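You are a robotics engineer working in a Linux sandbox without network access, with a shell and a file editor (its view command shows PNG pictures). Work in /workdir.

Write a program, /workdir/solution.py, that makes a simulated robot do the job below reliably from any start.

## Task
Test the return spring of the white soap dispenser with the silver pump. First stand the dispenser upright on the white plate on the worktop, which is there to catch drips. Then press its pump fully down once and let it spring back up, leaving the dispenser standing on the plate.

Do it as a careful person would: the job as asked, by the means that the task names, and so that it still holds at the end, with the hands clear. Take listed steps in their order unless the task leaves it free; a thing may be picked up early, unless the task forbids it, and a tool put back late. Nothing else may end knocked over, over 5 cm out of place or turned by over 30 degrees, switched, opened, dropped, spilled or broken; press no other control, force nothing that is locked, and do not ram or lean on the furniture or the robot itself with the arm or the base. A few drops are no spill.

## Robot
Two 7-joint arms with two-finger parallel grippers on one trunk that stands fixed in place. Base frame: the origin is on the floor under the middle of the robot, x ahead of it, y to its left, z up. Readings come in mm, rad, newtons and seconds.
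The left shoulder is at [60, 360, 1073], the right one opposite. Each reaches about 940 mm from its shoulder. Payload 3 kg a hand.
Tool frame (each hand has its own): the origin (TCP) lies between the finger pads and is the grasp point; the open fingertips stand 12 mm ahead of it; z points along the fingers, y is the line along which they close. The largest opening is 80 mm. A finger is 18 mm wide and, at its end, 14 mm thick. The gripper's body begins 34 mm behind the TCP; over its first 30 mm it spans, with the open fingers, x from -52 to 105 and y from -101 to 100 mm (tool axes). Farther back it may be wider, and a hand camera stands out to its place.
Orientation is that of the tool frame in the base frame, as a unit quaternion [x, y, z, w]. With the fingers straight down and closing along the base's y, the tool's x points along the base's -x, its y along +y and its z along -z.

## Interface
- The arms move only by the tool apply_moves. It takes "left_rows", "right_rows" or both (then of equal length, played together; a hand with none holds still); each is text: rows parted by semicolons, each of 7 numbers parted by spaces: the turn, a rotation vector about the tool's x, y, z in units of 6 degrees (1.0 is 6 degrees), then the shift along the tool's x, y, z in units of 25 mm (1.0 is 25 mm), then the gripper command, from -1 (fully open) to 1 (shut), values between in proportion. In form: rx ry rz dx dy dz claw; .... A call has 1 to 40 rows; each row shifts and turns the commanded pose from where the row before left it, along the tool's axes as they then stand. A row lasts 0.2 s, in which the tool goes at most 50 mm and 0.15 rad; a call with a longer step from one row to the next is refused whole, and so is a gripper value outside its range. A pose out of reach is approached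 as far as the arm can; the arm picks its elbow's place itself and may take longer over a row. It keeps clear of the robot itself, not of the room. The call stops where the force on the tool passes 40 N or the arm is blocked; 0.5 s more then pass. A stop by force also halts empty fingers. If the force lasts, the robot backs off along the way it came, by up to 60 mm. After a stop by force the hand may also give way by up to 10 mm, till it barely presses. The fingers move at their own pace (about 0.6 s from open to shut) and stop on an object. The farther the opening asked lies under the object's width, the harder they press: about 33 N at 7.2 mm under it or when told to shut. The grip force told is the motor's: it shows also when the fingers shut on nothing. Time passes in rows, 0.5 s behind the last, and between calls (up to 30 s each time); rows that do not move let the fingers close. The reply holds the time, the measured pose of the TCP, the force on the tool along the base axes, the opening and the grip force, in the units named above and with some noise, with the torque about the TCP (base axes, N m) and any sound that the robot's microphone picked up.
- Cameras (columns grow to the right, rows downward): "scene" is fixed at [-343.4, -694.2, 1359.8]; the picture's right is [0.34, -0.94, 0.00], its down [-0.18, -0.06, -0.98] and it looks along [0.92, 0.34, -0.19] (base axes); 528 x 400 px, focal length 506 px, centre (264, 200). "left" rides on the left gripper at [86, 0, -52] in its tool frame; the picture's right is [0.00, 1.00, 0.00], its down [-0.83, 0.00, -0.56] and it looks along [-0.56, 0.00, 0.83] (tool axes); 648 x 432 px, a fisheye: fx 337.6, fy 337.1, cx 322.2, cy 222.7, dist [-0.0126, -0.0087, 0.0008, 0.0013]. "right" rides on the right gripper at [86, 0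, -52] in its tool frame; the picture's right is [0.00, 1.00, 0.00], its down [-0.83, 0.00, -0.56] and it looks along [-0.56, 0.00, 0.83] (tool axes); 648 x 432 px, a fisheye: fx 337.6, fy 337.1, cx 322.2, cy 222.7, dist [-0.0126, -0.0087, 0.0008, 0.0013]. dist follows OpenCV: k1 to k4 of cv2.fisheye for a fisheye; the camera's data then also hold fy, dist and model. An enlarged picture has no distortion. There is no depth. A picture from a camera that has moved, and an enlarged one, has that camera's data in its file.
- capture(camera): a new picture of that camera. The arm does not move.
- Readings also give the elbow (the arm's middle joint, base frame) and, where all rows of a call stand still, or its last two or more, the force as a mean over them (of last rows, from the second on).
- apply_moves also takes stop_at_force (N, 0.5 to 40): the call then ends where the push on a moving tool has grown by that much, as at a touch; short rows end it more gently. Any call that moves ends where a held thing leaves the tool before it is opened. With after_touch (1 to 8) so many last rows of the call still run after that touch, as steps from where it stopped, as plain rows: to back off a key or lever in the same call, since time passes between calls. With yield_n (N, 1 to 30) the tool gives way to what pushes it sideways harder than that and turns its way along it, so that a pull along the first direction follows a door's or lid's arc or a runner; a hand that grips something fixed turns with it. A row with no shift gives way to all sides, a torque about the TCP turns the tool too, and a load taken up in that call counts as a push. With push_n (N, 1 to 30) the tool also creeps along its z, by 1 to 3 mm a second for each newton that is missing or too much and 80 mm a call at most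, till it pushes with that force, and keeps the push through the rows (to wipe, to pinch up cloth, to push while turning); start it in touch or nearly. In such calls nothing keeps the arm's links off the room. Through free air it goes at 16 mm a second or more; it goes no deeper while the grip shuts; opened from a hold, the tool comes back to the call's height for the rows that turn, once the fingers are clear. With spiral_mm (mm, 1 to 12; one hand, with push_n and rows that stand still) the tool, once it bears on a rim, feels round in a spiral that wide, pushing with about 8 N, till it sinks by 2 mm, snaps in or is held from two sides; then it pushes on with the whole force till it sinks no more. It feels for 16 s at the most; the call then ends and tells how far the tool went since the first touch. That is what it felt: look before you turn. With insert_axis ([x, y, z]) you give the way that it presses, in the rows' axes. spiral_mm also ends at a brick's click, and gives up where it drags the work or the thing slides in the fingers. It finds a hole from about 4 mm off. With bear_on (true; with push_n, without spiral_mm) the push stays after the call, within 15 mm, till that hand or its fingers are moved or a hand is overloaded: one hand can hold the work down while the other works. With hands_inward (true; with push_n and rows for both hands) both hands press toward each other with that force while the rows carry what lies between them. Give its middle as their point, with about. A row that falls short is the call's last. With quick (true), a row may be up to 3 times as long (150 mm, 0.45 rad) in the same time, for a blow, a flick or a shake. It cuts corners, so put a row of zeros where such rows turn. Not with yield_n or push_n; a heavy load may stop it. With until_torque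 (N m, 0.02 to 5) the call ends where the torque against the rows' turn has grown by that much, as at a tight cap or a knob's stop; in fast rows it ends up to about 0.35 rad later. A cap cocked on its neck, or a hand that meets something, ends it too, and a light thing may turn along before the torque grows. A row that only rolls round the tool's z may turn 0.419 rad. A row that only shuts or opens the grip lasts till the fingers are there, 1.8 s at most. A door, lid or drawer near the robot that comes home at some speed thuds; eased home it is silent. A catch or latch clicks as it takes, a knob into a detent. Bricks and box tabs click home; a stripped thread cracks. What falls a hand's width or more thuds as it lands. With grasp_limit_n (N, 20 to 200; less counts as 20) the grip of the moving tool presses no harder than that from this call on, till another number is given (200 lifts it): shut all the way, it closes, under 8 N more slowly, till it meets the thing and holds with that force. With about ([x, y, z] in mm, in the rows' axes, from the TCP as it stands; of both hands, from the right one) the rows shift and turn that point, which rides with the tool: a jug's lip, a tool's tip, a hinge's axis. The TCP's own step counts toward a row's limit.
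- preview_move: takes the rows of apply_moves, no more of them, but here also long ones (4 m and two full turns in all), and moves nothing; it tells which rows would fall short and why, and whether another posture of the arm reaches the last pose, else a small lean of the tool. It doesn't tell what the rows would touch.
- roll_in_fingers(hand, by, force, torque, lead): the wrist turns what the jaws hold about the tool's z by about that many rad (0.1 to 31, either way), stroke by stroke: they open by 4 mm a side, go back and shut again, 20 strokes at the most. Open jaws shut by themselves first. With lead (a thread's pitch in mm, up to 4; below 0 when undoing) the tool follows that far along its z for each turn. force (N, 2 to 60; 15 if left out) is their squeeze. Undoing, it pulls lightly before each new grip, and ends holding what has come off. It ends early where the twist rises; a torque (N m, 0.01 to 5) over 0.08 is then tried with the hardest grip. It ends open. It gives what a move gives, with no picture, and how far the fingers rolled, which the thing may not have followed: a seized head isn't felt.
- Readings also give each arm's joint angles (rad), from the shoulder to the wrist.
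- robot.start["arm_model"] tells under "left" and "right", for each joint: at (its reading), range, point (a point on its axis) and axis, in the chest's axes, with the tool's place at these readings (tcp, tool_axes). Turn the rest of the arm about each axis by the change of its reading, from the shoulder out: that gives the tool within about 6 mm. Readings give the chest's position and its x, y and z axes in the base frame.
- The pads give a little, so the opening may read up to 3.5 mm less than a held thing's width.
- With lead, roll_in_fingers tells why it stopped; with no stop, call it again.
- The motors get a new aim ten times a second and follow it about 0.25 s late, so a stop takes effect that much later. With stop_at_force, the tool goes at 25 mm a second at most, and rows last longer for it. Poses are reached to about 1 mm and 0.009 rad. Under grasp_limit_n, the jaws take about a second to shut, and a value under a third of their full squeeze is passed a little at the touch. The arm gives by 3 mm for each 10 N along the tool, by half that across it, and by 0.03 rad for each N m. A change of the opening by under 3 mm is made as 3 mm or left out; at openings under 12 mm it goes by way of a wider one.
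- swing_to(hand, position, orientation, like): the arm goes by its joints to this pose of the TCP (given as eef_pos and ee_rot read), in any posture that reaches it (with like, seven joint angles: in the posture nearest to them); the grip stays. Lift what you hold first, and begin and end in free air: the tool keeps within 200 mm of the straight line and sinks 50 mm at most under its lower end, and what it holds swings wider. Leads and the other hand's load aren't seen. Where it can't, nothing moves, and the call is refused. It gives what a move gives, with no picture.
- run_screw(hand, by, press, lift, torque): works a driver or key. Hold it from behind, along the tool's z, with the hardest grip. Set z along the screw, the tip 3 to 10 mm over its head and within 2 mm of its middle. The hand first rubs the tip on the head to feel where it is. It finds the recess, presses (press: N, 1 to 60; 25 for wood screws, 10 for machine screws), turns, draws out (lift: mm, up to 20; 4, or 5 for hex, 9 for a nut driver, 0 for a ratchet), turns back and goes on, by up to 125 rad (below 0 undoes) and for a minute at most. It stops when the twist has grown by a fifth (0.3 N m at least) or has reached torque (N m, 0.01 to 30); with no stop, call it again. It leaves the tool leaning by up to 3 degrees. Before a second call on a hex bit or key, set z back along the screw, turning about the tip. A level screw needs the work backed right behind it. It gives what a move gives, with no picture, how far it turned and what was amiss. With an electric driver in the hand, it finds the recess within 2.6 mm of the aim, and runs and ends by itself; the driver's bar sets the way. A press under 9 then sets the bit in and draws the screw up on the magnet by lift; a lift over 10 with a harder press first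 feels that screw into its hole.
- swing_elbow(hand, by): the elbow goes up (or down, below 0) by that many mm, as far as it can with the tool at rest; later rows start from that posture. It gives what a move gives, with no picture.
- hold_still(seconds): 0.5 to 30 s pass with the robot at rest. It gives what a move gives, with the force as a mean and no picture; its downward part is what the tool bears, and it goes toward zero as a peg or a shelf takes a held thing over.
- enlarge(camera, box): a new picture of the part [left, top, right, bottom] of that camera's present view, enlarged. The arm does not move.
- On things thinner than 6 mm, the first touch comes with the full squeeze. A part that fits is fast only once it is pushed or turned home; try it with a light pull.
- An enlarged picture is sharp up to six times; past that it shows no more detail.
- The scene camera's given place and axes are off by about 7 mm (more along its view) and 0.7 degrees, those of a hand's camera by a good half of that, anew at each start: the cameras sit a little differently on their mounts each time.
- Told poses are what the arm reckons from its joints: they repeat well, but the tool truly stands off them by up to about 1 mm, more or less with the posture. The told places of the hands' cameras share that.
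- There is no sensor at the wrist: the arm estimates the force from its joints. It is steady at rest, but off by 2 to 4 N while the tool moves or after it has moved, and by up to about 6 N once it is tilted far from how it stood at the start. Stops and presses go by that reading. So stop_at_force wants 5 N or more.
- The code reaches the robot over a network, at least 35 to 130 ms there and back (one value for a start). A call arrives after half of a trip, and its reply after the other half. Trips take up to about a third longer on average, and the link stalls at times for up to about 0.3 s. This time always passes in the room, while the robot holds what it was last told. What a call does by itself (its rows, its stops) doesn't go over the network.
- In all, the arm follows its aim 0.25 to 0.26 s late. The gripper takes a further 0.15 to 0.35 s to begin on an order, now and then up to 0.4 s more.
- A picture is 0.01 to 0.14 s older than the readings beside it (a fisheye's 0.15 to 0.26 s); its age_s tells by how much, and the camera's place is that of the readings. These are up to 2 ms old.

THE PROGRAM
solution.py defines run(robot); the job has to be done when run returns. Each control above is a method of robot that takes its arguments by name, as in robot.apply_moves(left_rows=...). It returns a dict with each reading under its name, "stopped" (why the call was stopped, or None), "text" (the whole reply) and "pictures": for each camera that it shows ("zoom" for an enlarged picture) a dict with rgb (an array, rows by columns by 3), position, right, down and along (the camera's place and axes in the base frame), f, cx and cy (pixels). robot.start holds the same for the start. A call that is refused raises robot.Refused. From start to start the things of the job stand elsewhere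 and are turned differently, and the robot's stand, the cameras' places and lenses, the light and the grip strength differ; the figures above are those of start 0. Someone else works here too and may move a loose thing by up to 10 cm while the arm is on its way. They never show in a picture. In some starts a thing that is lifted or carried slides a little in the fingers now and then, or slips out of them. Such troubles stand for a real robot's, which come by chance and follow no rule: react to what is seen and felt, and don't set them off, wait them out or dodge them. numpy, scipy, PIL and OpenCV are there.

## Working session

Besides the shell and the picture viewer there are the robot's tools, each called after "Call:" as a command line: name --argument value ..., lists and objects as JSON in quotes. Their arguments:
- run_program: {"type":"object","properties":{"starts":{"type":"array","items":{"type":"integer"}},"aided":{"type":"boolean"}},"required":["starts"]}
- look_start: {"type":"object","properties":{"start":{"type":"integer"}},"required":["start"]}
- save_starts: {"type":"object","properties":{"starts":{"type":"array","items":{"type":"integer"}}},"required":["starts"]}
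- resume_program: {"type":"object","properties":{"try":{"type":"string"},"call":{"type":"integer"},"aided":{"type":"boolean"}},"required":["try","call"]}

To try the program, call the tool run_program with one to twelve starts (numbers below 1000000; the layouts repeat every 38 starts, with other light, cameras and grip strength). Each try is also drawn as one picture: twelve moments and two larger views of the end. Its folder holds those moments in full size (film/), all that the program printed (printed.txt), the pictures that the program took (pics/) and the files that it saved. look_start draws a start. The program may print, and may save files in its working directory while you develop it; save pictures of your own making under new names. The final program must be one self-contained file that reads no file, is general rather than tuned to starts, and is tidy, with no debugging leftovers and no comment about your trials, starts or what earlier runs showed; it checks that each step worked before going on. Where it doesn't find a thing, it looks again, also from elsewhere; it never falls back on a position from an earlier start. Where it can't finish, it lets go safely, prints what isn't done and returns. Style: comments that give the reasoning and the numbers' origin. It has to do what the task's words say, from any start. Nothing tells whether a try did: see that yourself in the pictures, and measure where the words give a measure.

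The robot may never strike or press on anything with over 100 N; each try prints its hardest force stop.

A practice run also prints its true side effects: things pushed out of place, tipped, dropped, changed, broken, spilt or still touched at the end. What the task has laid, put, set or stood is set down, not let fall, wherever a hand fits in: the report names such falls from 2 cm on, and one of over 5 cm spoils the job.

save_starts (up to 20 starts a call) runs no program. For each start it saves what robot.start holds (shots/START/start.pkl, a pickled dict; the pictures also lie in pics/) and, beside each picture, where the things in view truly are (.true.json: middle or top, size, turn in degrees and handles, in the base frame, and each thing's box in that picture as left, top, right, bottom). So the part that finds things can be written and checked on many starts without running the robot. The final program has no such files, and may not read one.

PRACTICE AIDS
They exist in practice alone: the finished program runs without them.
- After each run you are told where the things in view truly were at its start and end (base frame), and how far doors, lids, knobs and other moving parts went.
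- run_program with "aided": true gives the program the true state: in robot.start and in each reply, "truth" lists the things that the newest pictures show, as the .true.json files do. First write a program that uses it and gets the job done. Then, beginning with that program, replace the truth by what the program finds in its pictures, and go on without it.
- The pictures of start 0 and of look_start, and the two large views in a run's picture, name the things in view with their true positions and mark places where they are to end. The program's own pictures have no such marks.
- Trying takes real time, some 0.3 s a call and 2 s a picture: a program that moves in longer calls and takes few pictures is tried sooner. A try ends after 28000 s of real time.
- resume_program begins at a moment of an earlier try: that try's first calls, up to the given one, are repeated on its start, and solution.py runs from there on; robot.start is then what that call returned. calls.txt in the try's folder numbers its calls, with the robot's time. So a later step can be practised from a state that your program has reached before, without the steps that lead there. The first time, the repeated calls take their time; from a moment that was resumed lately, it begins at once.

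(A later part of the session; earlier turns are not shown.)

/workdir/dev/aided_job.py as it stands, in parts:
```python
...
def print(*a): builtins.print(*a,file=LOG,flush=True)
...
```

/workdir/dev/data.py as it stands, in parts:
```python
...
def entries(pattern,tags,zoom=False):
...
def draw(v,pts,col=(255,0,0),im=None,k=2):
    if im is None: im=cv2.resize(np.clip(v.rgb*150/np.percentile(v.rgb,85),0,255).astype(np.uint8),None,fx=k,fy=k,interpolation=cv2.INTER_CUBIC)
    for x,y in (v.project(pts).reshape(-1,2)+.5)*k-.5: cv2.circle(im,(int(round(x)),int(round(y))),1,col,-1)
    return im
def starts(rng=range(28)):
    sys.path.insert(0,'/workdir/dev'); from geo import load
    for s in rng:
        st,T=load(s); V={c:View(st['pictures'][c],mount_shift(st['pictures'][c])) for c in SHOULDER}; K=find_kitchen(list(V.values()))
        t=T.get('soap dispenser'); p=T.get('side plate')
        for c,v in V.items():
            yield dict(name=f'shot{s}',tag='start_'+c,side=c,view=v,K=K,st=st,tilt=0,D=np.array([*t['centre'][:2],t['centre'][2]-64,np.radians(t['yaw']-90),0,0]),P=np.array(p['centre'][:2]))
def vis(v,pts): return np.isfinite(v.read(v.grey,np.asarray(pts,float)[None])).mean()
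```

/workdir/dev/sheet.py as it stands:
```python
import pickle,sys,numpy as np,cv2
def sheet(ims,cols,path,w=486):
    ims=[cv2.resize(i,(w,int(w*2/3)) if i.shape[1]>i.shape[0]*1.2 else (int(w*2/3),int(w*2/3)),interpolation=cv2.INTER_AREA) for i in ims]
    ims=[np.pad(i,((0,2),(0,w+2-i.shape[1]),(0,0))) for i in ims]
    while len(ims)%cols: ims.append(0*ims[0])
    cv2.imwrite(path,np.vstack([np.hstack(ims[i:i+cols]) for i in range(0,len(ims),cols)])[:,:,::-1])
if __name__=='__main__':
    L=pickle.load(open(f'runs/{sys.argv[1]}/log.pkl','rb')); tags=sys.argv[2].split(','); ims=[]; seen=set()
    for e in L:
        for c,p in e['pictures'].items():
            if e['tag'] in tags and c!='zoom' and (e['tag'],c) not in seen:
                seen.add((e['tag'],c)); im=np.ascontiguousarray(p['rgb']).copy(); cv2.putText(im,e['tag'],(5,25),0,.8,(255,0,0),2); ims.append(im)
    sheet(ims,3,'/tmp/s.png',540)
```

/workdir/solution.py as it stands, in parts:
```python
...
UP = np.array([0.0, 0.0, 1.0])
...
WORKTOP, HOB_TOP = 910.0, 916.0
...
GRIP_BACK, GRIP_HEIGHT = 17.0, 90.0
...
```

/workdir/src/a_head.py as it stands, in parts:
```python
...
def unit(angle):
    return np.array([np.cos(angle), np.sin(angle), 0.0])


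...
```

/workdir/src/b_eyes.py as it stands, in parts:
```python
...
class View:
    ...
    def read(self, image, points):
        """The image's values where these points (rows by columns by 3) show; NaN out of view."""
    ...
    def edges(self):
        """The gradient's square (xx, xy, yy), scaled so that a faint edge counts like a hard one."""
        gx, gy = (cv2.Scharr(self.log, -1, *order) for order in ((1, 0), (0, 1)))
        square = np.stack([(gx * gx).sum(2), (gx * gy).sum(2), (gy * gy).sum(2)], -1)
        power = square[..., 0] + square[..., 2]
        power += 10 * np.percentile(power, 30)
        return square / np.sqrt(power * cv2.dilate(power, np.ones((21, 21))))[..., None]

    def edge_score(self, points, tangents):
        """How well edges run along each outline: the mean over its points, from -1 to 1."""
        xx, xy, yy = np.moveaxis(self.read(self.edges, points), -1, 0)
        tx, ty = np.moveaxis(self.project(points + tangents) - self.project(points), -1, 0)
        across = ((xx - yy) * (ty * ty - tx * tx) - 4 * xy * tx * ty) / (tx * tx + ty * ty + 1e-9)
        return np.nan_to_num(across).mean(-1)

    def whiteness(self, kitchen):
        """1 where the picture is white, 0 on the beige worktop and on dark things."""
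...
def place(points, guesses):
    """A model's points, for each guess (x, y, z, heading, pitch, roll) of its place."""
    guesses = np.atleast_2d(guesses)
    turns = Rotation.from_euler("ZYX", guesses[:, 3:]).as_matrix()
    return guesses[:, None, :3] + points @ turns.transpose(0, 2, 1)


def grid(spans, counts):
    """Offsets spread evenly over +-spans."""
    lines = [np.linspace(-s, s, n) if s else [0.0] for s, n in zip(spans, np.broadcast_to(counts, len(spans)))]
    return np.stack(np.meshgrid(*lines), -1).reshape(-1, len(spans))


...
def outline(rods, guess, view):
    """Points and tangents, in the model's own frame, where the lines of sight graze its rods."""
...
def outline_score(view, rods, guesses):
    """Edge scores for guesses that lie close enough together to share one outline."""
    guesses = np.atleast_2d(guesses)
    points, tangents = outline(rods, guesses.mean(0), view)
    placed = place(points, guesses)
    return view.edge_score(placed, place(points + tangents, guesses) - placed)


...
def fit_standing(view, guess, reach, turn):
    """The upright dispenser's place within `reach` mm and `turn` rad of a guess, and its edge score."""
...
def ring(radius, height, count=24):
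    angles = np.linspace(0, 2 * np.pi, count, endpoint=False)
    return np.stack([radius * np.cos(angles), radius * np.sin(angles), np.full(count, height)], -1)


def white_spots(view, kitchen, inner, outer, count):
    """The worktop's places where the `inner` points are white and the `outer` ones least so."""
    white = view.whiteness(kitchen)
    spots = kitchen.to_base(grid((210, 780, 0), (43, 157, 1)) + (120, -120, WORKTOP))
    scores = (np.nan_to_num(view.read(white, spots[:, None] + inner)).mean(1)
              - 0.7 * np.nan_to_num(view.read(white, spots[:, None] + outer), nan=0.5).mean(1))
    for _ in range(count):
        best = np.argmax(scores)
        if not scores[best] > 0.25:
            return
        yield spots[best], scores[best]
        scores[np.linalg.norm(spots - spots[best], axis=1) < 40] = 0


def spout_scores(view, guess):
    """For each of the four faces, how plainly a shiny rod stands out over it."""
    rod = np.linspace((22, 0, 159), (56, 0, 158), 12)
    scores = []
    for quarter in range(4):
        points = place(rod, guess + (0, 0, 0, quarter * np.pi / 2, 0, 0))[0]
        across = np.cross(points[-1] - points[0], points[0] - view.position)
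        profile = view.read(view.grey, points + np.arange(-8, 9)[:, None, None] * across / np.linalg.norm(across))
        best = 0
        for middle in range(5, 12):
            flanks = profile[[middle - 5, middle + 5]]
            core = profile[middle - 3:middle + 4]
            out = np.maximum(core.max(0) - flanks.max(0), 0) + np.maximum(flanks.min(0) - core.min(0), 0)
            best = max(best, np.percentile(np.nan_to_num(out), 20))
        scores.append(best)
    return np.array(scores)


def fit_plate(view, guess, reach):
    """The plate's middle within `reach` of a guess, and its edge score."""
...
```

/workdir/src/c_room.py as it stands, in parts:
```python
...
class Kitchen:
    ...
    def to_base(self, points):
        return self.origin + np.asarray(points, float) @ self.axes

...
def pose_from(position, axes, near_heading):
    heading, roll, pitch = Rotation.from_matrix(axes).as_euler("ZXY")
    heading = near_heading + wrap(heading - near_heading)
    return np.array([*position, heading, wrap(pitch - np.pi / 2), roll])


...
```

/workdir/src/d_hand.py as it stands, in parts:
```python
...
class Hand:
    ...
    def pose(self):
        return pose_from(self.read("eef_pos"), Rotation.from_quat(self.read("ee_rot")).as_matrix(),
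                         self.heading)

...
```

View /tmp/s.png

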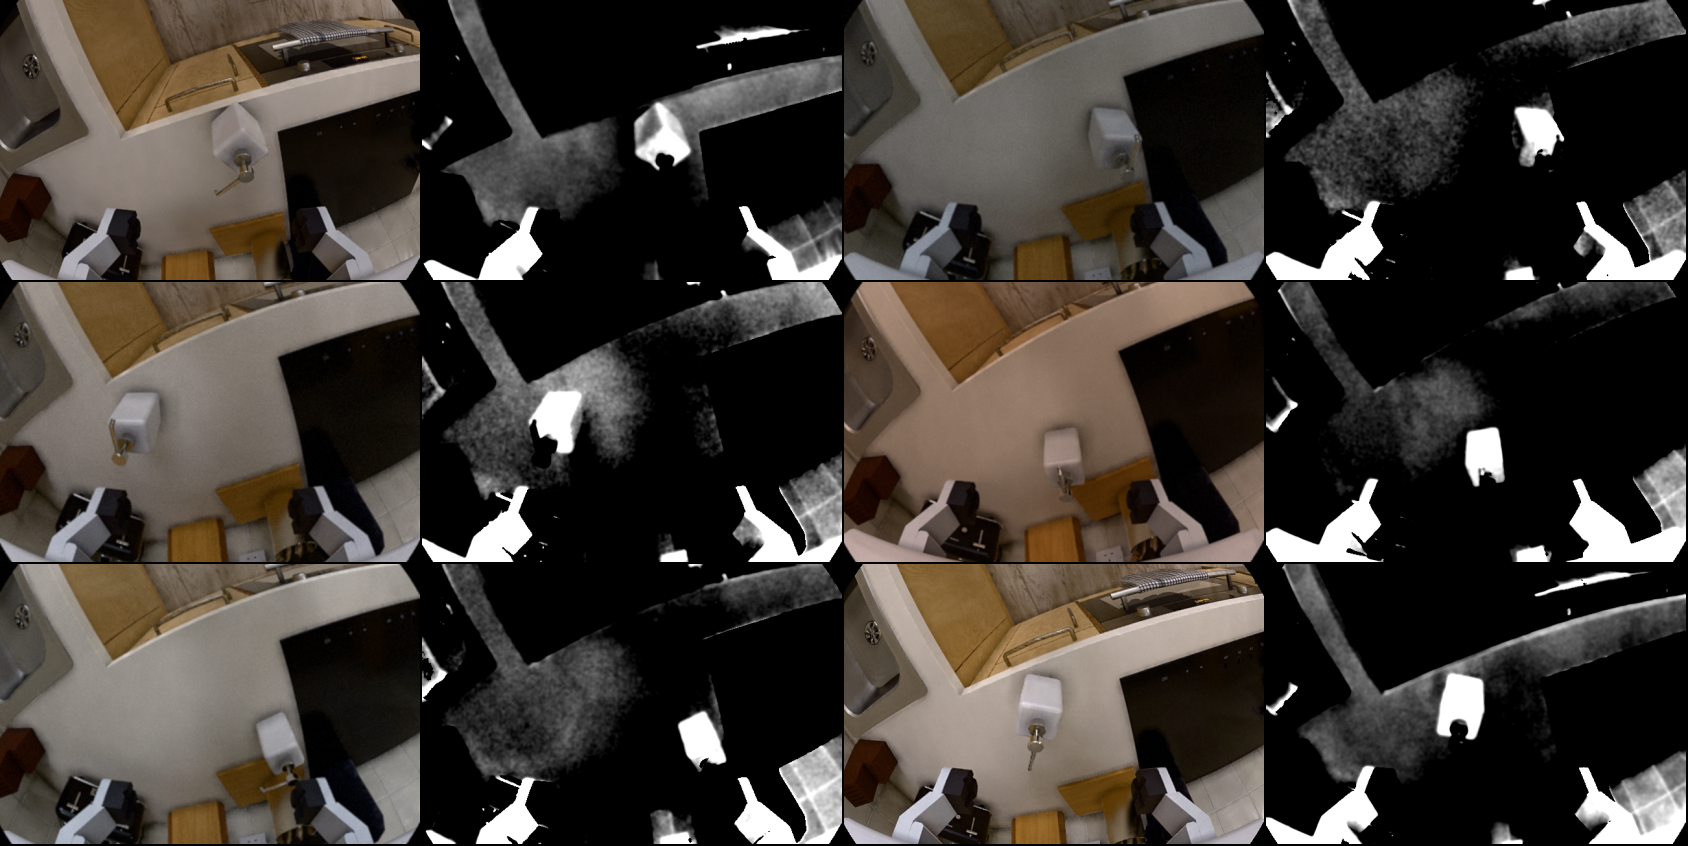

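```bash
cd /workdir; python - <<'EOF'
s=open('src/b_eyes.py').read()
a=s.index('def white_spots('); b=s.index('def spout_scores(')
s=s[:a]+'''def white_spots(view, kitchen, inner, outer):
    """The worktop's likeliest places for a white thing: `inner` points on it, `outer` ones beside it.

    The points' x runs toward the camera.
    """
    white = view.whiteness(kitchen)
    spots = kitchen.to_base(grid((210, 780, 0), (53, 196, 1)) + (120, -120, WORKTOP))
    toward = view.position - spots
    guesses = np.column_stack([spots, np.arctan2(toward[:, 1], toward[:, 0]), np.zeros((len(spots), 2))])
    scores = (np.nan_to_num(view.read(white, place(inner, guesses))).mean(1)
              - np.nan_to_num(view.read(white, place(outer, guesses)), nan=0.5).mean(1))
    for _ in range(4):
        best = np.argmax(scores)
        if scores[best] < 0.25:
            return
        yield spots[best]
        scores[np.linalg.norm(spots - spots[best], axis=1) < 25] = 0


'''+s[b:]
open('src/b_eyes.py','w').write(s)
EOF
cat > /tmp/t.py <<'EOF'
exec(open('/workdir/dev/data.py').read())
import itertools
inner=np.vstack([ring(30,z,8) for z in(4,40,72,106)]); outer=np.array([(0,y,z) for y in(-56,56) for z in(10,40,70,100)]+[(x,y,z) for x,z in((52,0),(-52,110)) for y in(-30,-15,15,30)])
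for e in itertools.chain(entries('00[67]*',('survey_disp',)),starts()):
    v=e['view']
    if vis(v,e['D'][:3]+np.vstack([ring(50,0),ring(50,160)]))<1 or np.linalg.norm(v.position-e['D'][:3])>720: continue
    t=time.time(); out=[]
    for spot in white_spots(v,e['K'],inner,outer):
        b,s=fit_standing(v,np.r_[spot,0,0,0],16,np.pi/4); out.append((s,np.linalg.norm((spot-e['D'][:3])[:2]),b))
    if not out: print(e['name'],'none'); continue
    s,d,b=max(out,key=lambda o:o[0]); dy=(b[3]-e['D'][3]+np.pi/4)%(np.pi/2)-np.pi/4; b=b.copy(); b[3]=e['D'][3]+dy
    print(e['name'],'d%d'%np.linalg.norm(v.position-e['D'][:3]),'err',(b-e['D'])[:2].round(),'%.0f'%np.degrees(dy),'|',' '.join('%.2f/%d'%o[:2] for o in out),'|',spout_scores(v,b))
print('zoom spout')
for e in entries('00[67]*',('survey_disp','prepress'),True):
    v=e['view']; b,s=fit_standing(v,e['D'],8,.1); print(e['tag'][:4],'%.2f'%s,spout_scores(v,b),end='; ')
EOF
python /tmp/t.py
```

```text
006_start1 d495 err [-6.  0.] -0 | 0.47/8 0.31/33 0.38/17 0.18/43 | [0.1  0.   0.01 0.07]
006_start2 d449 err [ 1. -2.] -2 | 0.42/4 0.26/26 0.42/22 0.12/37 | [0.3  0.   0.   0.02]
007_start0 d487 err [-1.  1.] -2 | 0.47/6 0.28/31 0.37/27 0.37/23 | [0.08 0.   0.   0.  ]
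007_start1 d494 err [-5. -0.] -0 | 0.46/8 0.29/33 0.36/17 0.17/56 | [0.09 0.   0.01 0.04]
007_start13 d464 err [-2.  1.] -2 | 0.44/15 0.15/41 0.19/33 0.39/17 | [0.03 0.01 0.02 0.  ]
007_start18 d465 err [-3. -3.] -1 | 0.48/15 0.22/41 0.43/24 0.20/68 | [0.   0.   0.01 0.  ]
007_start21 d504 err [-2.  2.] -0 | 0.51/4 0.34/30 0.43/20 0.22/55 | [0.08 0.   0.   0.01]
007_start22 d524 err [-2. -1.] 1 | 0.53/7 0.32/33 0.51/17 0.24/42 | [0.53 0.02 0.01 0.23]
007_start5 d451 err [-2. -3.] 0 | 0.46/13 0.22/41 0.47/12 0.11/432 | [0.37 0.   0.02 0.  ]
007_start9 d502 err [-3. -1.] 1 | 0.48/9 0.22/38 0.48/15 0.17/28 | [0.25 0.   0.   0.01]
shot1 d556 err [-4. -4.] -0 | 0.43/10 0.22/32 0.37/22 0.14/57 | [0.14 0.   0.03 0.  ]
shot2 d577 err [ 0. -3.] 2 | 0.42/4 0.26/33 0.41/21 0.21/46 | [0.42 0.   0.   0.  ]
shot3 d594 err [-4. -3.] 2 | 0.40/6 0.23/31 0.23/25 0.21/351 | [0.2  0.01 0.   0.  ]
shot5 d709 err [-3. -4.] -2 | 0.35/4 0.32/28 0.18/53 0.20/33 | [0.22 0.   0.01 0.  ]
shot6 d615 err [-4.  2.] 2 | 0.48/4 0.30/30 0.29/29 0.23/50 | [0.14 0.   0.   0.  ]
shot7 d659 err [ 49. 569.] -18 | 0.16/42 0.20/588 0.04/757 0.16/108 | [0. 0. 0. 0.]
shot8 d713 err [4. 2.] 0 | 0.47/3 0.26/26 0.38/28 0.17/50 | [0. 0. 0. 0.]
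shot11 d673 err [-5.  0.] 3 | 0.47/3 0.41/27 0.17/54 0.26/25 | [0.24 0.   0.   0.  ]
shot13 d507 err [-2. -2.] 1 | 0.41/9 0.28/34 0.41/18 0.26/46 | [0.16 0.01 0.   0.01]
shot14 d616 err [ 1. -3.] -2 | 0.39/7 0.22/35 0.39/18 0.15/56 | [0.   0.02 0.   0.02]
shot15 d681 err [158. 743.] -16 | 0.10/887 0.09/73 0.05/804 0.10/771 | [0. 0. 0. 0.]
shot16 d459 err [-2. -1.] -2 | 0.45/15 0.16/40 0.45/12 0.15/44 | [0.35 0.   0.   0.  ]
shot18 d622 err [ 1. -7.] -1 | 0.33/15 0.33/17 0.21/37 0.28/46 | [0 0 0 0]
shot19 d656 err [ 1. -4.] 1 | 0.47/5 0.32/24 0.37/27 0.08/795 | [0.01 0.03 0.01 0.  ]
shot20 d679 err [-2. -4.] 4 | 0.46/10 0.27/33 0.43/17 0.22/52 | [0.33 0.01 0.01 0.  ]
shot21 d664 err [ 0. -1.] -1 | 0.37/4 0.27/30 0.30/23 0.19/55 | [0. 0. 0. 0.]
shot22 d560 err [-3. -2.] -0 | 0.53/9 0.26/33 0.50/21 0.19/42 | [0.15 0.03 0.   0.  ]
shot23 d705 err [-13.  -3.] 1 | 0.29/29 0.29/15 0.18/54 0.14/80 | [0. 0. 0. 0.]
shot24 d488 err [-0. -2.] -3 | 0.46/9 0.46/16 0.29/29 0.19/44 | [0.15 0.   0.   0.  ]
shot25 d599 err [ 0. -2.] 1 | 0.47/3 0.28/27 0.38/27 0.24/36 | [0.32 0.   0.   0.  ]
shot26 d497 err [-3. -1.] 1 | 0.46/7 0.25/32 0.42/20 0.14/58 | [0.23 0.   0.   0.  ]
shot27 d542 err [-3. -2.] 0 | 0.43/2 0.40/23 0.15/43 0.24/31 | [0.01 0.01 0.01 0.  ]
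zoom spout
surv 0.52 [0.2  0.   0.05 0.04]; surv 0.44 [0.44 0.   0.   0.01]; prep 0.60 [0.3  0.08 0.02 0.01]; surv 0.49 [0.53 0.   0.01 0.  ]; surv 0.53 [0.22 0.   0.04 0.05]; surv 0.49 [0.11 0.01 0.07 0.02]; surv 0.54 [0.2  0.   0.01 0.  ]; prep 0.49 [0.28 0.11 0.   0.02]; surv 0.59 [0.45 0.01 0.   0.03]; prep 0.51 [1.1 0.  0.  0. ]; surv 0.61 [0.86 0.11 0.01 0.42]; surv 0.55 [0.69 0.   0.02 0.01]; prep 0.57 [0.4  0.03 0.08 0.05]; surv 0.52 [0.55 0.   0.   0.  ]; prep 0.52 [1.22 0.01 0.07 0.01]; 
```

```bash
cd /workdir; cat > /tmp/t.py <<'EOF'
exec(open('/workdir/dev/data.py').read())
import itertools
inner=np.vstack([ring(40,10,8),ring(80,15)]); outer=ring(112,5)
print('plate from above')
for e in itertools.chain(entries('00[67]*',('survey_plate',)),starts()):
    v=e['view']; P=np.r_[e['P'],917]
    if vis(v,P+ring(100,0))<1 or np.linalg.norm(v.position-P)>620: continue
    out=[(*fit_plate(v,spot,16),spot) for spot in white_spots(v,e['K'],inner,outer)]
    if not out: print(e['name'],'none'); continue
    b,s,spot=out[0]; print(e['name'][-7:],(spot-P)[:2].round(),(b-P)[:2].round(),'%.2f'%s,end='; ')
print('\nplate near')
for e in entries('007*',('carry','down','after','prepress','final')):
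    v=e['view']; P=np.r_[e['P'],917]
    if np.linalg.norm(e['D'][:2]-P[:2])>(200 if e['tag']=='carry' else 20): continue
    b,s=fit_plate(v,P+(20,-20,0),110); print(e['name'][-2:],e['tag'][:3],int(np.linalg.norm(e['D'][:2]-P[:2])),(b-P)[:2].round(),'%.2f'%s,end='; ')
print('\nheld')
def fit_held(view,pose):
    h=pose[3]; best=np.zeros(3)
    for spans,counts in(((10,18,.2),(9,25,9)),((1.5,1,.04),(5,5,5))):
        G=best+grid(spans,counts)+((0,-15,0) if spans[0]==10 else 0)
        g=np.zeros((len(G),6)); g[:,3]=h; g[:,4]=G[:,2]
        R=Rotation.from_euler('ZYX',g[:,3:]); g[:,:3]=pose[:3]+R.apply(np.column_stack([GRIP_BACK+G[:,0],0*G[:,0],G[:,1]-GRIP_HEIGHT]))
        s=outline_score(view,BODY,g); best=G[s.argmax()]
    return best,s.max()
res={}
for e in entries('00[67]*',('shut','lifted','carry','down','lost')):
    r=e['read']; side=e['side']; pose=pose_from(np.array(r[side+'_eef_pos']),Rotation.from_quat(r[side+'_ee_rot']).as_matrix(),0)
    b,s=fit_held(e['view'],pose); d=e['D'][:3]-pose[:3]
    res.setdefault(e['name']+side[0],[]).append([b[0]-(d@unit(pose[3])-GRIP_BACK),b[1]-(d[2]+GRIP_HEIGHT),np.degrees(b[2]),s])
for k,r in res.items(): r=np.array(r); print(k,len(r),'first',r[0],'min',r.min(0),'max',r.max(0))
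print(np.array(res['006_start1r']))
EOF
python /tmp/t.py
```

```text
plate from above
_start1 [-1.  3.] [-4. -0.] 0.40; _start2 [-2.  5.] [-0. -6.] 0.46; _start0 [7. 8.] [-2.  1.] 0.45; _start1 [-1.  3.] [-4. -0.] 0.40; start13 [ -4. -10.] [-5.  1.] 0.52; start18 [-1. -4.] [-5. -1.] 0.48; start21 [4. 3.] [-4. -1.] 0.49; start22 [ 8. -0.] [-2.  2.] 0.45; _start5 [ 4. 15.] [1. 2.] 0.41; _start9 [-9.  7.] [-3. -2.] 0.40; shot0 [ 7. 16.] [-4.  1.] 0.44; shot1 [-1. 19.] [-5.  0.] 0.36; shot6 [10.  7.] [-5. -6.] 0.39; shot15 [-5.  8.] [-6.  1.] 0.43; shot16 [-5.  1.] [-7. -1.] 0.40; shot22 [8. 8.] [-1.  3.] 0.47; shot24 [ 1. -2.] [-4. -4.] 0.48; 
plate near
t1 car 144 [ -4. -11.] 0.16; t1 car 110 [ -5. -10.] 0.13; 13 car 147 [-3. 11.] 0.22; 13 car 1 [-4. -2.] 0.11; 13 dow 1 [-2.  0.] 0.14; 18 car 131 [-5.  0.] 0.14; 18 car 1 [115. -78.] 0.10; 18 dow 0 [ 74. -60.] 0.12; 18 aft 0 [-4. -1.] 0.24; 18 pre 0 [-1. -2.] 0.14; 18 fin 0 [-2. -1.] 0.15; 21 car 140 [-22.  -5.] 0.10; 21 car 1 [ 2. -0.] 0.11; 21 dow 1 [1. 5.] 0.11; 21 aft 1 [ 0. -3.] 0.23; 21 pre 1 [-6. -0.] 0.27; 21 fin 1 [-4. -0.] 0.28; t5 car 114 [-9. -2.] 0.12; t5 car 1 [119.  61.] 0.09; t5 dow 1 [-9.  5.] 0.15; t5 aft 0 [-2.  1.] 0.21; t5 pre 0 [-3. -0.] 0.13; t5 fin 1 [-2. -0.] 0.12; t9 car 170 [-30.  30.] 0.18; t9 car 86 [-53.  32.] 0.14; t9 car 1 [-89.  20.] 0.10; t9 dow 0 [-70. -24.] 0.11; t9 aft 0 [ 1. -5.] 0.18; t9 pre 0 [-4. -1.] 0.26; t9 fin 1 [-3. -2.] 0.26; 
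held
006_start1r 5 first [  0.3  -14.8   -1.72   0.38] min [ -1.23 -14.8   -2.86   0.14] max [ 1.19 34.9   2.86  0.38]
006_start2l 12 first [  4.8  -12.4   -5.73   0.41] min [ -2.23 -13.6  -10.31   0.29] max [ 9.77 -2.2   1.15  0.51]
007_start1r 11 first [ 0.08 -3.2  -1.72  0.43] min [ -0.9  -15.1  -12.61   0.29] max [11.53 -3.2   2.29  0.48]
007_start13r 6 first [ 7.98 -9.2  -1.72  0.42] min [-0.77 -9.2  -2.86  0.34] max [ 9.25 -1.2   0.    0.42]
007_start13l 7 first [ -3.6   -7.3  -11.46   0.45] min [ -3.6   -9.6  -11.46   0.43] max [12.14 -0.5   6.88  0.51]
007_start18r 9 first [ 1.68 -2.7  -0.57  0.38] min [ -4.   -10.1   -4.58   0.33] max [10.72  1.    0.    0.42]
007_start18l 6 first [-0.37 -2.5   0.    0.49] min [ -3.63 -13.    -4.58   0.39] max [10.09 -1.2   8.02  0.49]
007_start21r 11 first [ 0.44 -1.2   0.57  0.44] min [ -1.92  -9.3  -12.61   0.4 ] max [6.44 0.4  4.01 0.61]
007_start22r 7 first [  6.13 -10.2   -4.01   0.38] min [ -2.42 -15.1   -4.01   0.34] max [ 6.13 -0.8   1.72  0.45]
007_start5l 11 first [ -0.78 -13.6   -1.15   0.43] min [ -2.11 -13.6  -12.61   0.32] max [10.66 -1.2   4.01  0.5 ]
007_start9l 10 first [  3.73 -11.8    0.     0.36] min [ -4.91 -12.    -6.88   0.3 ] max [12.69 -1.9   2.29  0.46]
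[[  0.3  -14.8   -1.72   0.38]
 [  1.19   0.6   -1.15   0.31]
 [ -1.23  -0.1   -2.86   0.34]
 [ -0.67  27.7   -0.57   0.14]
 [  0.44  34.9    2.86   0.14]]
```

```bash
cd /workdir; cat > /tmp/t.py <<'EOF'
exec(open('/workdir/dev/data.py').read())
from sheet import sheet
ims=[];n={}
for e in entries('00[67]*',('shut','lifted','carry')):
    if e['name'] not in('006_start1','007_start5','007_start9','007_start22'): continue
    k=n[e['name']]=n.get(e['name'],-1)+1
    if k in((0,1,2,3) if e['name']=='006_start1' else (0,1,4,6 if '22' not in e['name'] else 5)):
        v=e['view']; r=e['read']; side=e['side']; pose=pose_from(np.array(r[side+'_eef_pos']),Rotation.from_quat(r[side+'_ee_rot']).as_matrix(),0)
        g=e['D'].copy(); P,T=outline(BODY,g,v); ims.append(draw(v,place(P,g)[0],k=1))
sheet(ims,4,'/tmp/s.png',440)
EOF
python /tmp/t.py && echo ok
```

```text
ok
```

View /tmp/s.png

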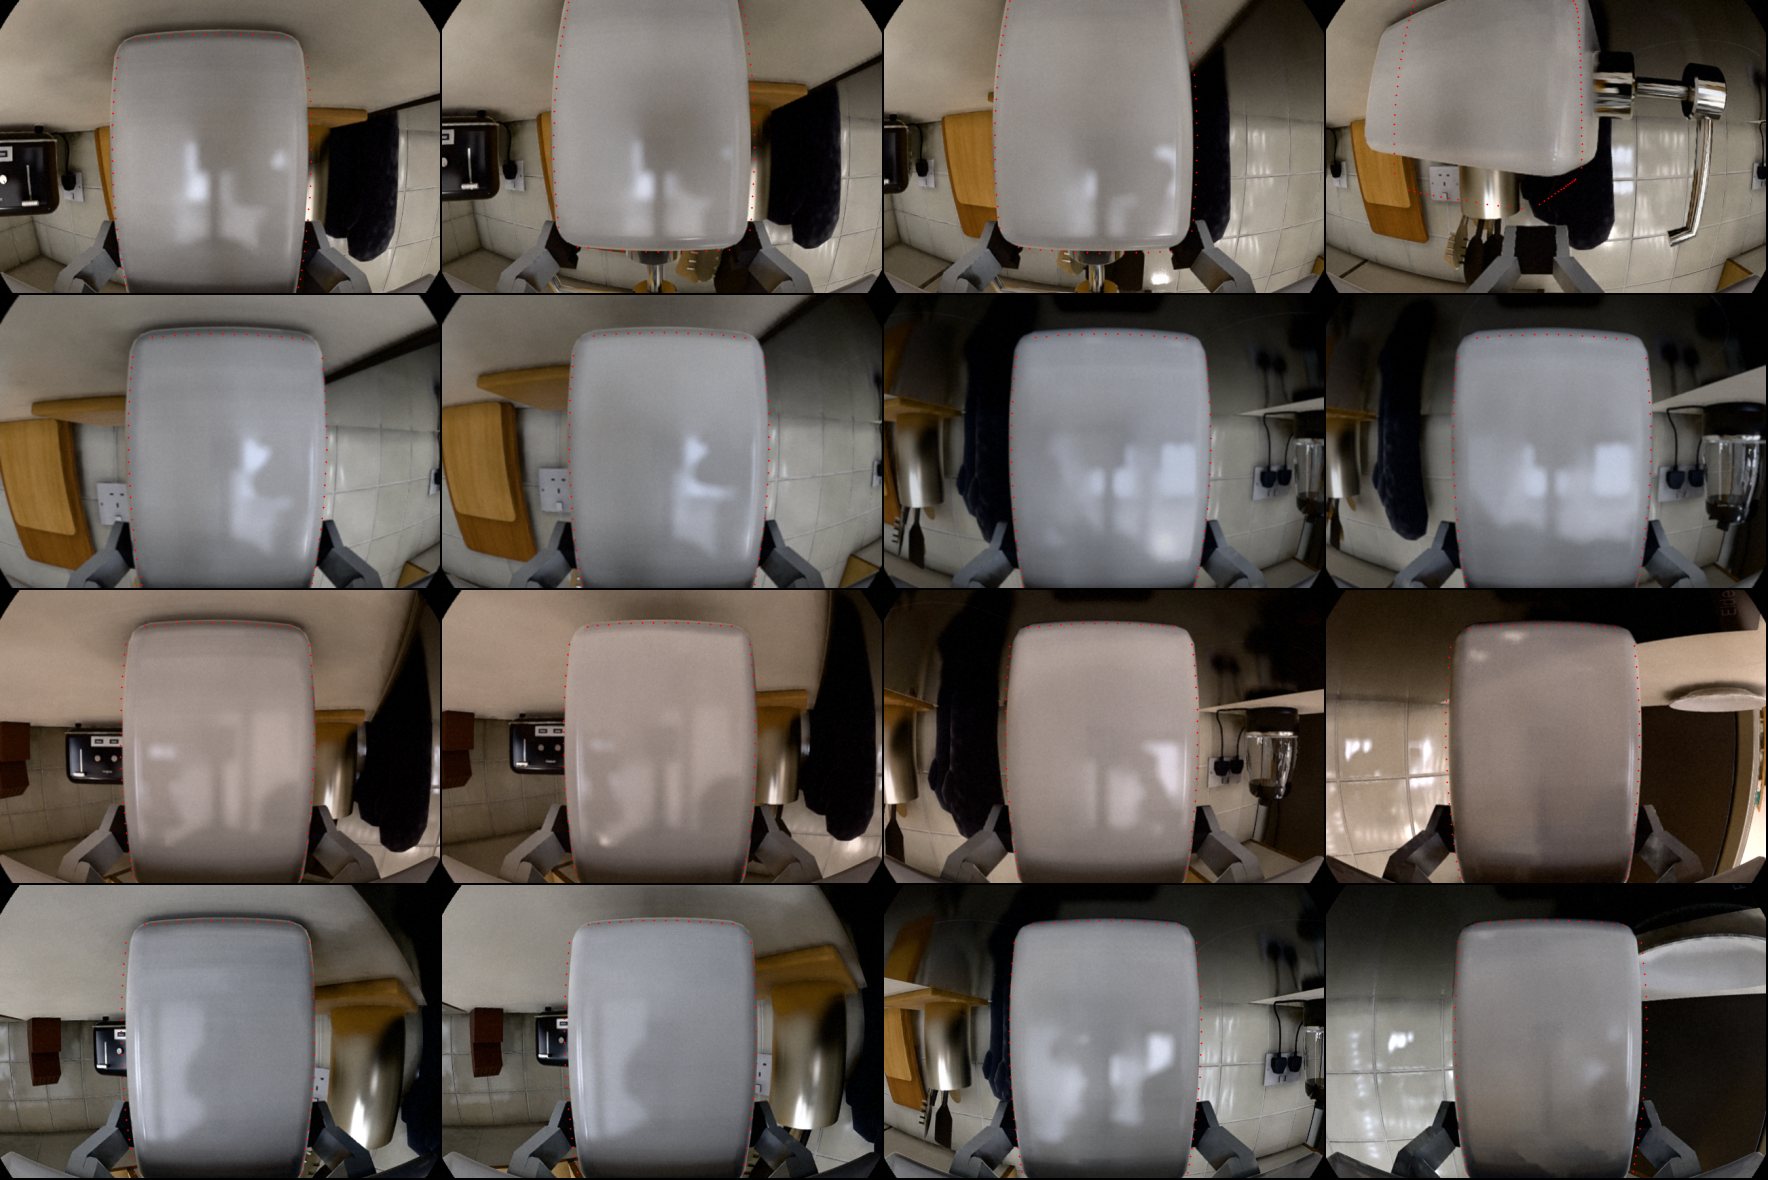

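```bash
cd /workdir; cat > /tmp/t.py <<'EOF'
exec(open('/workdir/dev/data.py').read())
def edge_profile(view,pose,height,slides):
    foot=pose[:3]+GRIP_BACK*unit(pose[3])-GRIP_HEIGHT*UP
    line=np.linspace((-33.5,-24,height),(-33.5,24,height),48)
    pts=place(line,np.r_[foot,pose[3],0,0])-slides[:,None,None]*UP
    p=view.read(view.log,pts).reshape(len(slides),4,12,3).mean(2)   # slides x groups x rgb
    d=np.linalg.norm(p[4:]-p[:-4],axis=-1)
    return slides[2:-2],np.median(d,1)
res={}
S=np.arange(-25,18,.25)
for e in entries('00[67]*',('shut','lifted','carry','down','lost')):
    r=e['read']; side=e['side']; pose=pose_from(np.array(r[side+'_eef_pos']),Rotation.from_quat(r[side+'_ee_rot']).as_matrix(),0)
    s,d=edge_profile(e['view'],pose,2.2,S); d=np.nan_to_num(d); true=pose[2]-GRIP_HEIGHT-e['D'][2]
    near=np.abs(s)<3; i=np.argmax(d*near); first=s[np.argmax(d>.07)]
    s2,d2=edge_profile(e['view'],pose,108.5,np.arange(0,45,.25)); d2=np.nan_to_num(d2)
    res.setdefault(e['name'][2:]+side[0],[]).append([true,s[i],d[i],d[s<-4].max(),first,s[np.nonzero(d)[0][-1]],d2.max(),s2[d2.argmax()]])
print('true, at, strength, inner max, first>.07, last seen, top max, top at')
for k,r in res.items(): r=np.array(r); print(k,'min',r.min(0),'max',r.max(0))
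print(np.array(res['6_start1r']))
EOF
python /tmp/t.py
```

```text
true, at, strength, inner max, first>.07, last seen, top max, top at
6_start1r min [  0.2   -2.75   0.01   0.01 -24.5   14.     0.31  16.25] max [49.9   2.25  0.94  0.04 -3.   14.5   1.31 40.5 ]
6_start2l min [-0.5   2.    0.41  0.01 -3.5   5.25  0.07 15.75] max [ 0.6   2.75  2.3   0.04  0.5   7.    0.2  29.5 ]
7_start1r min [ 0.    2.    0.48  0.01 -3.25 14.    0.19 13.5 ] max [ 1.2   2.75  2.    0.04 -0.25 15.5   0.35 16.75]
7_start13r min [ -0.7    1.25   0.31   0.02 -24.5   16.5    0.17   9.  ] max [-0.1   2.75  1.15  0.14 -1.   16.75  0.26 15.25]
7_start13l min [-0.6   1.75  0.32  0.01 -5.25 12.5   0.15  4.75] max [ 0.6   2.75  1.55  0.11 -1.   13.5   0.35 12.5 ]
7_start18r min [-1.6  -0.25  0.33  0.04 -5.    9.75  0.14 11.5 ] max [-0.4   1.25  1.72  0.23 -1.   11.25  0.35 18.25]
7_start18l min [-0.5   2.75  0.69  0.01 -2.75 12.5   0.24  9.25] max [ 0.3   2.75  1.74  0.06 -1.   13.75  0.3  14.75]
7_start21r min [ -1.5   -1.25   0.46   0.08 -12.25  15.25   0.12   2.25] max [ 0.    0.5   1.71  0.37 -4.25 16.5   0.4  13.75]
7_start22r min [-0.1   0.25  0.16  0.01 -2.   17.25  0.15 14.75] max [ 0.9   2.75  1.07  0.03 -0.5  17.25  0.22 15.25]
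7_start5l min [-1.1  -0.25  0.58  0.03 -6.75 13.25  0.14  9.5 ] max [-0.2   1.25  2.1   0.18 -2.5  14.75  0.33 15.75]
7_start9l min [-0.3   1.75  0.59  0.02 -8.75 16.5   0.22  9.5 ] max [ 0.6   2.75  2.13  0.09 -1.   17.25  0.32 14.5 ]
[[  0.2    2.25   0.94   0.04  -3.    14.5    0.31  16.25]
 [ 31.1    1.5    0.03   0.02 -24.5   14.5    1.31  31.25]
 [ 30.9   -1.     0.01   0.01 -24.5   14.     1.15  31.  ]
 [ 49.7   -2.75   0.02   0.01 -24.5   14.5    0.68  21.25]
 [ 49.9   -2.75   0.02   0.02 -24.5   14.5    0.74  40.5 ]]
```

```bash
cd /workdir; cat > /tmp/t.py <<'EOF'
exec(open('/workdir/dev/data.py').read())
from sheet import sheet
ims=[]
for e in entries('007*',('carry','prepress')):
    v=e['view']; P=np.r_[e['P'],917]
    if np.linalg.norm(e['D'][:2]-P[:2])>175 or e['name'] not in('007_start21','007_start9','007_start18'): continue
    im=draw(v,P+ring(94,11,72),k=1); ims.append(im)
sheet(ims[:9],3,'/tmp/s.png',580)
EOF
python /tmp/t.py && echo ok
```

```text
ok
```

View /tmp/s.png

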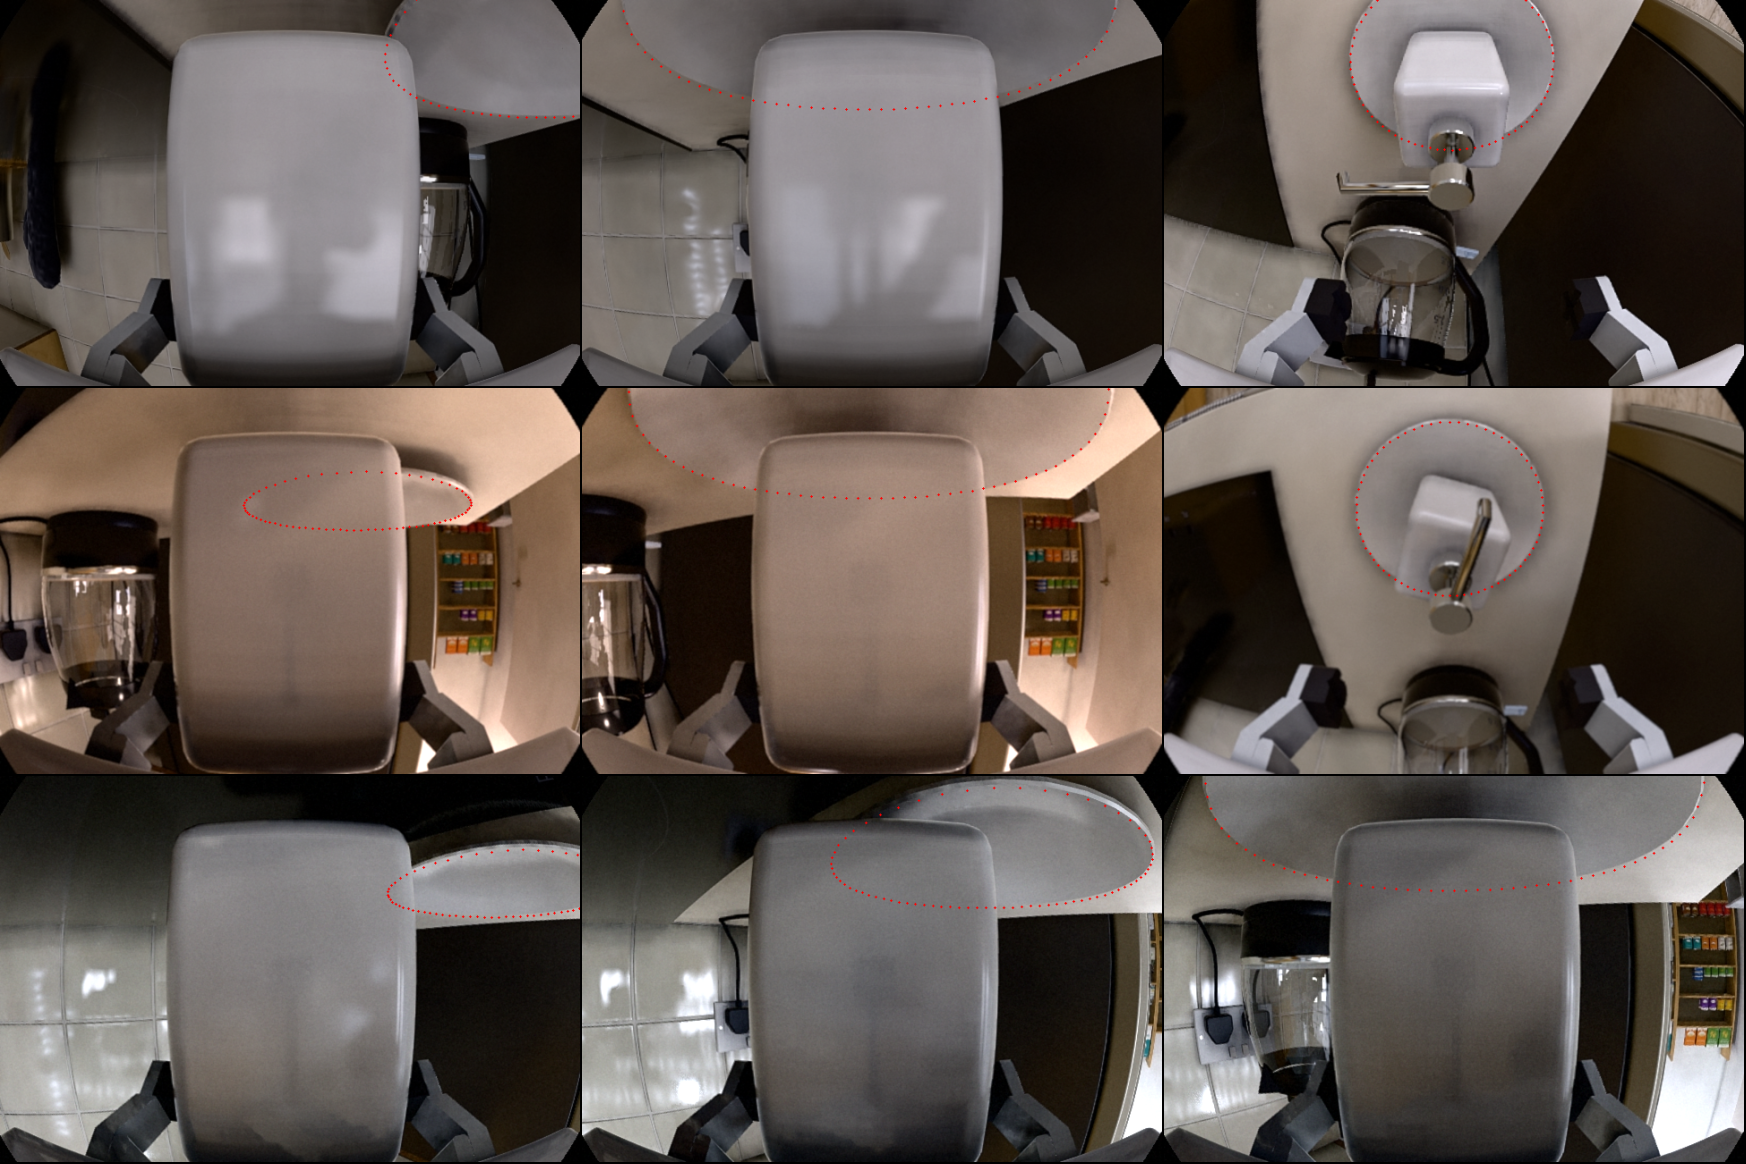

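```bash
cd /workdir; cat > /tmp/t.py <<'EOF'
exec(open('/workdir/dev/data.py').read())
def rim(view,guess,R=94.5):
    out=ring(1,0,120); toward=view.position-guess; toward[2]=0; toward/=np.linalg.norm(toward)
    pts=out*R+UP*(928-guess[2]-3*np.clip(out@toward,0,1)[:,None]); return pts,np.cross(UP,out)
def fit(view,guess,reach,R):
    for reach,step in((reach,2.),(2,.7)):
        M=guess+grid((reach,reach,0),int(2*reach/step)+1); p,t=rim(view,guess,R)
        s=view.edge_score(M[:,None]+p,t); guess=M[s.argmax()]
        if step>1: M0,s0=M,s
    return guess,s.max(),s0[np.linalg.norm(M0-guess,axis=1)>20].max()
E=[e for e in entries('007*',('carry','after','prepress','survey_plate')) if e['tag']=='survey_plate' or np.linalg.norm(e['D'][:2]-e['P'])<(200 if e['tag']=='carry' else 20)]
for R in(93,95):
  print('R',R)
  for e in sorted(E,key=lambda e:e['tag']):
    v=e['view']; P=np.r_[e['P'],917]
    if e['tag']=='carry': v.edges[:,170:475]=0
    b,s,s2=fit(v,P+(10,-10,0),110,R); print(e['name'][-2:],e['tag'][:3],int(np.linalg.norm(e['D'][:2]-P[:2])) if e['tag']=='carry' else '',(b-P)[:2].round(),'%.2f/%.2f'%(s,s2),end='; ')
EOF
python /tmp/t.py
```

```text
R 93
18 aft  [-5. -2.] 0.41/0.15; 21 aft  [-1. -3.] 0.38/0.13; t5 aft  [ 0. -0.] 0.30/0.11; t9 aft  [ 2. -5.] 0.32/0.11; t1 car 144 [ -4. -12.] 0.16/0.13; t1 car 110 [  3. -10.] 0.14/0.11; 13 car 147 [-2.  8.] 0.23/0.15; 13 car 1 [-6. -3.] 0.24/0.07; 18 car 131 [-4. -2.] 0.16/0.11; 18 car 1 [-4. -0.] 0.11/0.10; 21 car 140 [ 0. -6.] 0.12/0.10; 21 car 1 [ 2. -0.] 0.12/0.08; t5 car 114 [-10.  -1.] 0.16/0.09; t5 car 1 [108.  52.] 0.09/0.08; t9 car 170 [-35.  30.] 0.19/0.18; t9 car 86 [ 4. -4.] 0.19/0.15; t9 car 1 [ 2. -2.] 0.14/0.10; 18 pre  [-4. -2.] 0.27/0.14; 21 pre  [-4.  1.] 0.37/0.14; t5 pre  [ 0. -1.] 0.23/0.11; t9 pre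  [-4. -2.] 0.35/0.10; t0 sur  [0. 2.] 0.52/0.12; t1 sur  [-6. -1.] 0.49/0.13; 13 sur  [-2.  2.] 0.53/0.15; 18 sur  [-6. -0.] 0.63/0.13; 21 sur  [-6. -2.] 0.59/0.13; 22 sur  [0. 3.] 0.50/0.12; t5 sur  [2. 2.] 0.46/0.12; t9 sur  [-4. -2.] 0.51/0.10; R 95
18 aft  [-2. -0.] 0.35/0.15; 21 aft  [-2. -0.] 0.40/0.13; t5 aft  [-2.  0.] 0.39/0.10; t9 aft  [ 0. -2.] 0.33/0.11; t1 car 144 [ -8. -14.] 0.14/0.13; t1 car 110 [  4. -12.] 0.14/0.11; 13 car 147 [ 1. -2.] 0.23/0.15; 13 car 1 [-10.  -3.] 0.14/0.07; 18 car 131 [-6. -2.] 0.15/0.11; 18 car 1 [-6.  2.] 0.10/0.10; 21 car 140 [ 2. -5.] 0.12/0.11; 21 car 1 [-0. -0.] 0.23/0.07; t5 car 114 [-9.  1.] 0.16/0.08; t5 car 1 [-2. -3.] 0.11/0.09; t9 car 170 [14. 77.] 0.18/0.18; t9 car 86 [ 5. -2.] 0.16/0.14; t9 car 1 [ 5. -4.] 0.12/0.10; 18 pre  [-6. -2.] 0.23/0.15; 21 pre  [-3. -0.] 0.52/0.15; t5 pre  [-2. -0.] 0.28/0.11; t9 pre  [-2. -1.] 0.51/0.12; t0 sur  [-2.  1.] 0.67/0.12; t1 sur  [-5. -1.] 0.64/0.13; 13 sur  [-6.  0.] 0.73/0.14; 18 sur  [-6. -0.] 0.67/0.13; 21 sur  [-4. -2.] 0.71/0.13; 22 sur  [-2.  2.] 0.66/0.10; t5 sur  [-0.  1.] 0.61/0.11; t9 sur  [-2. -2.] 0.68/0.11; 
```

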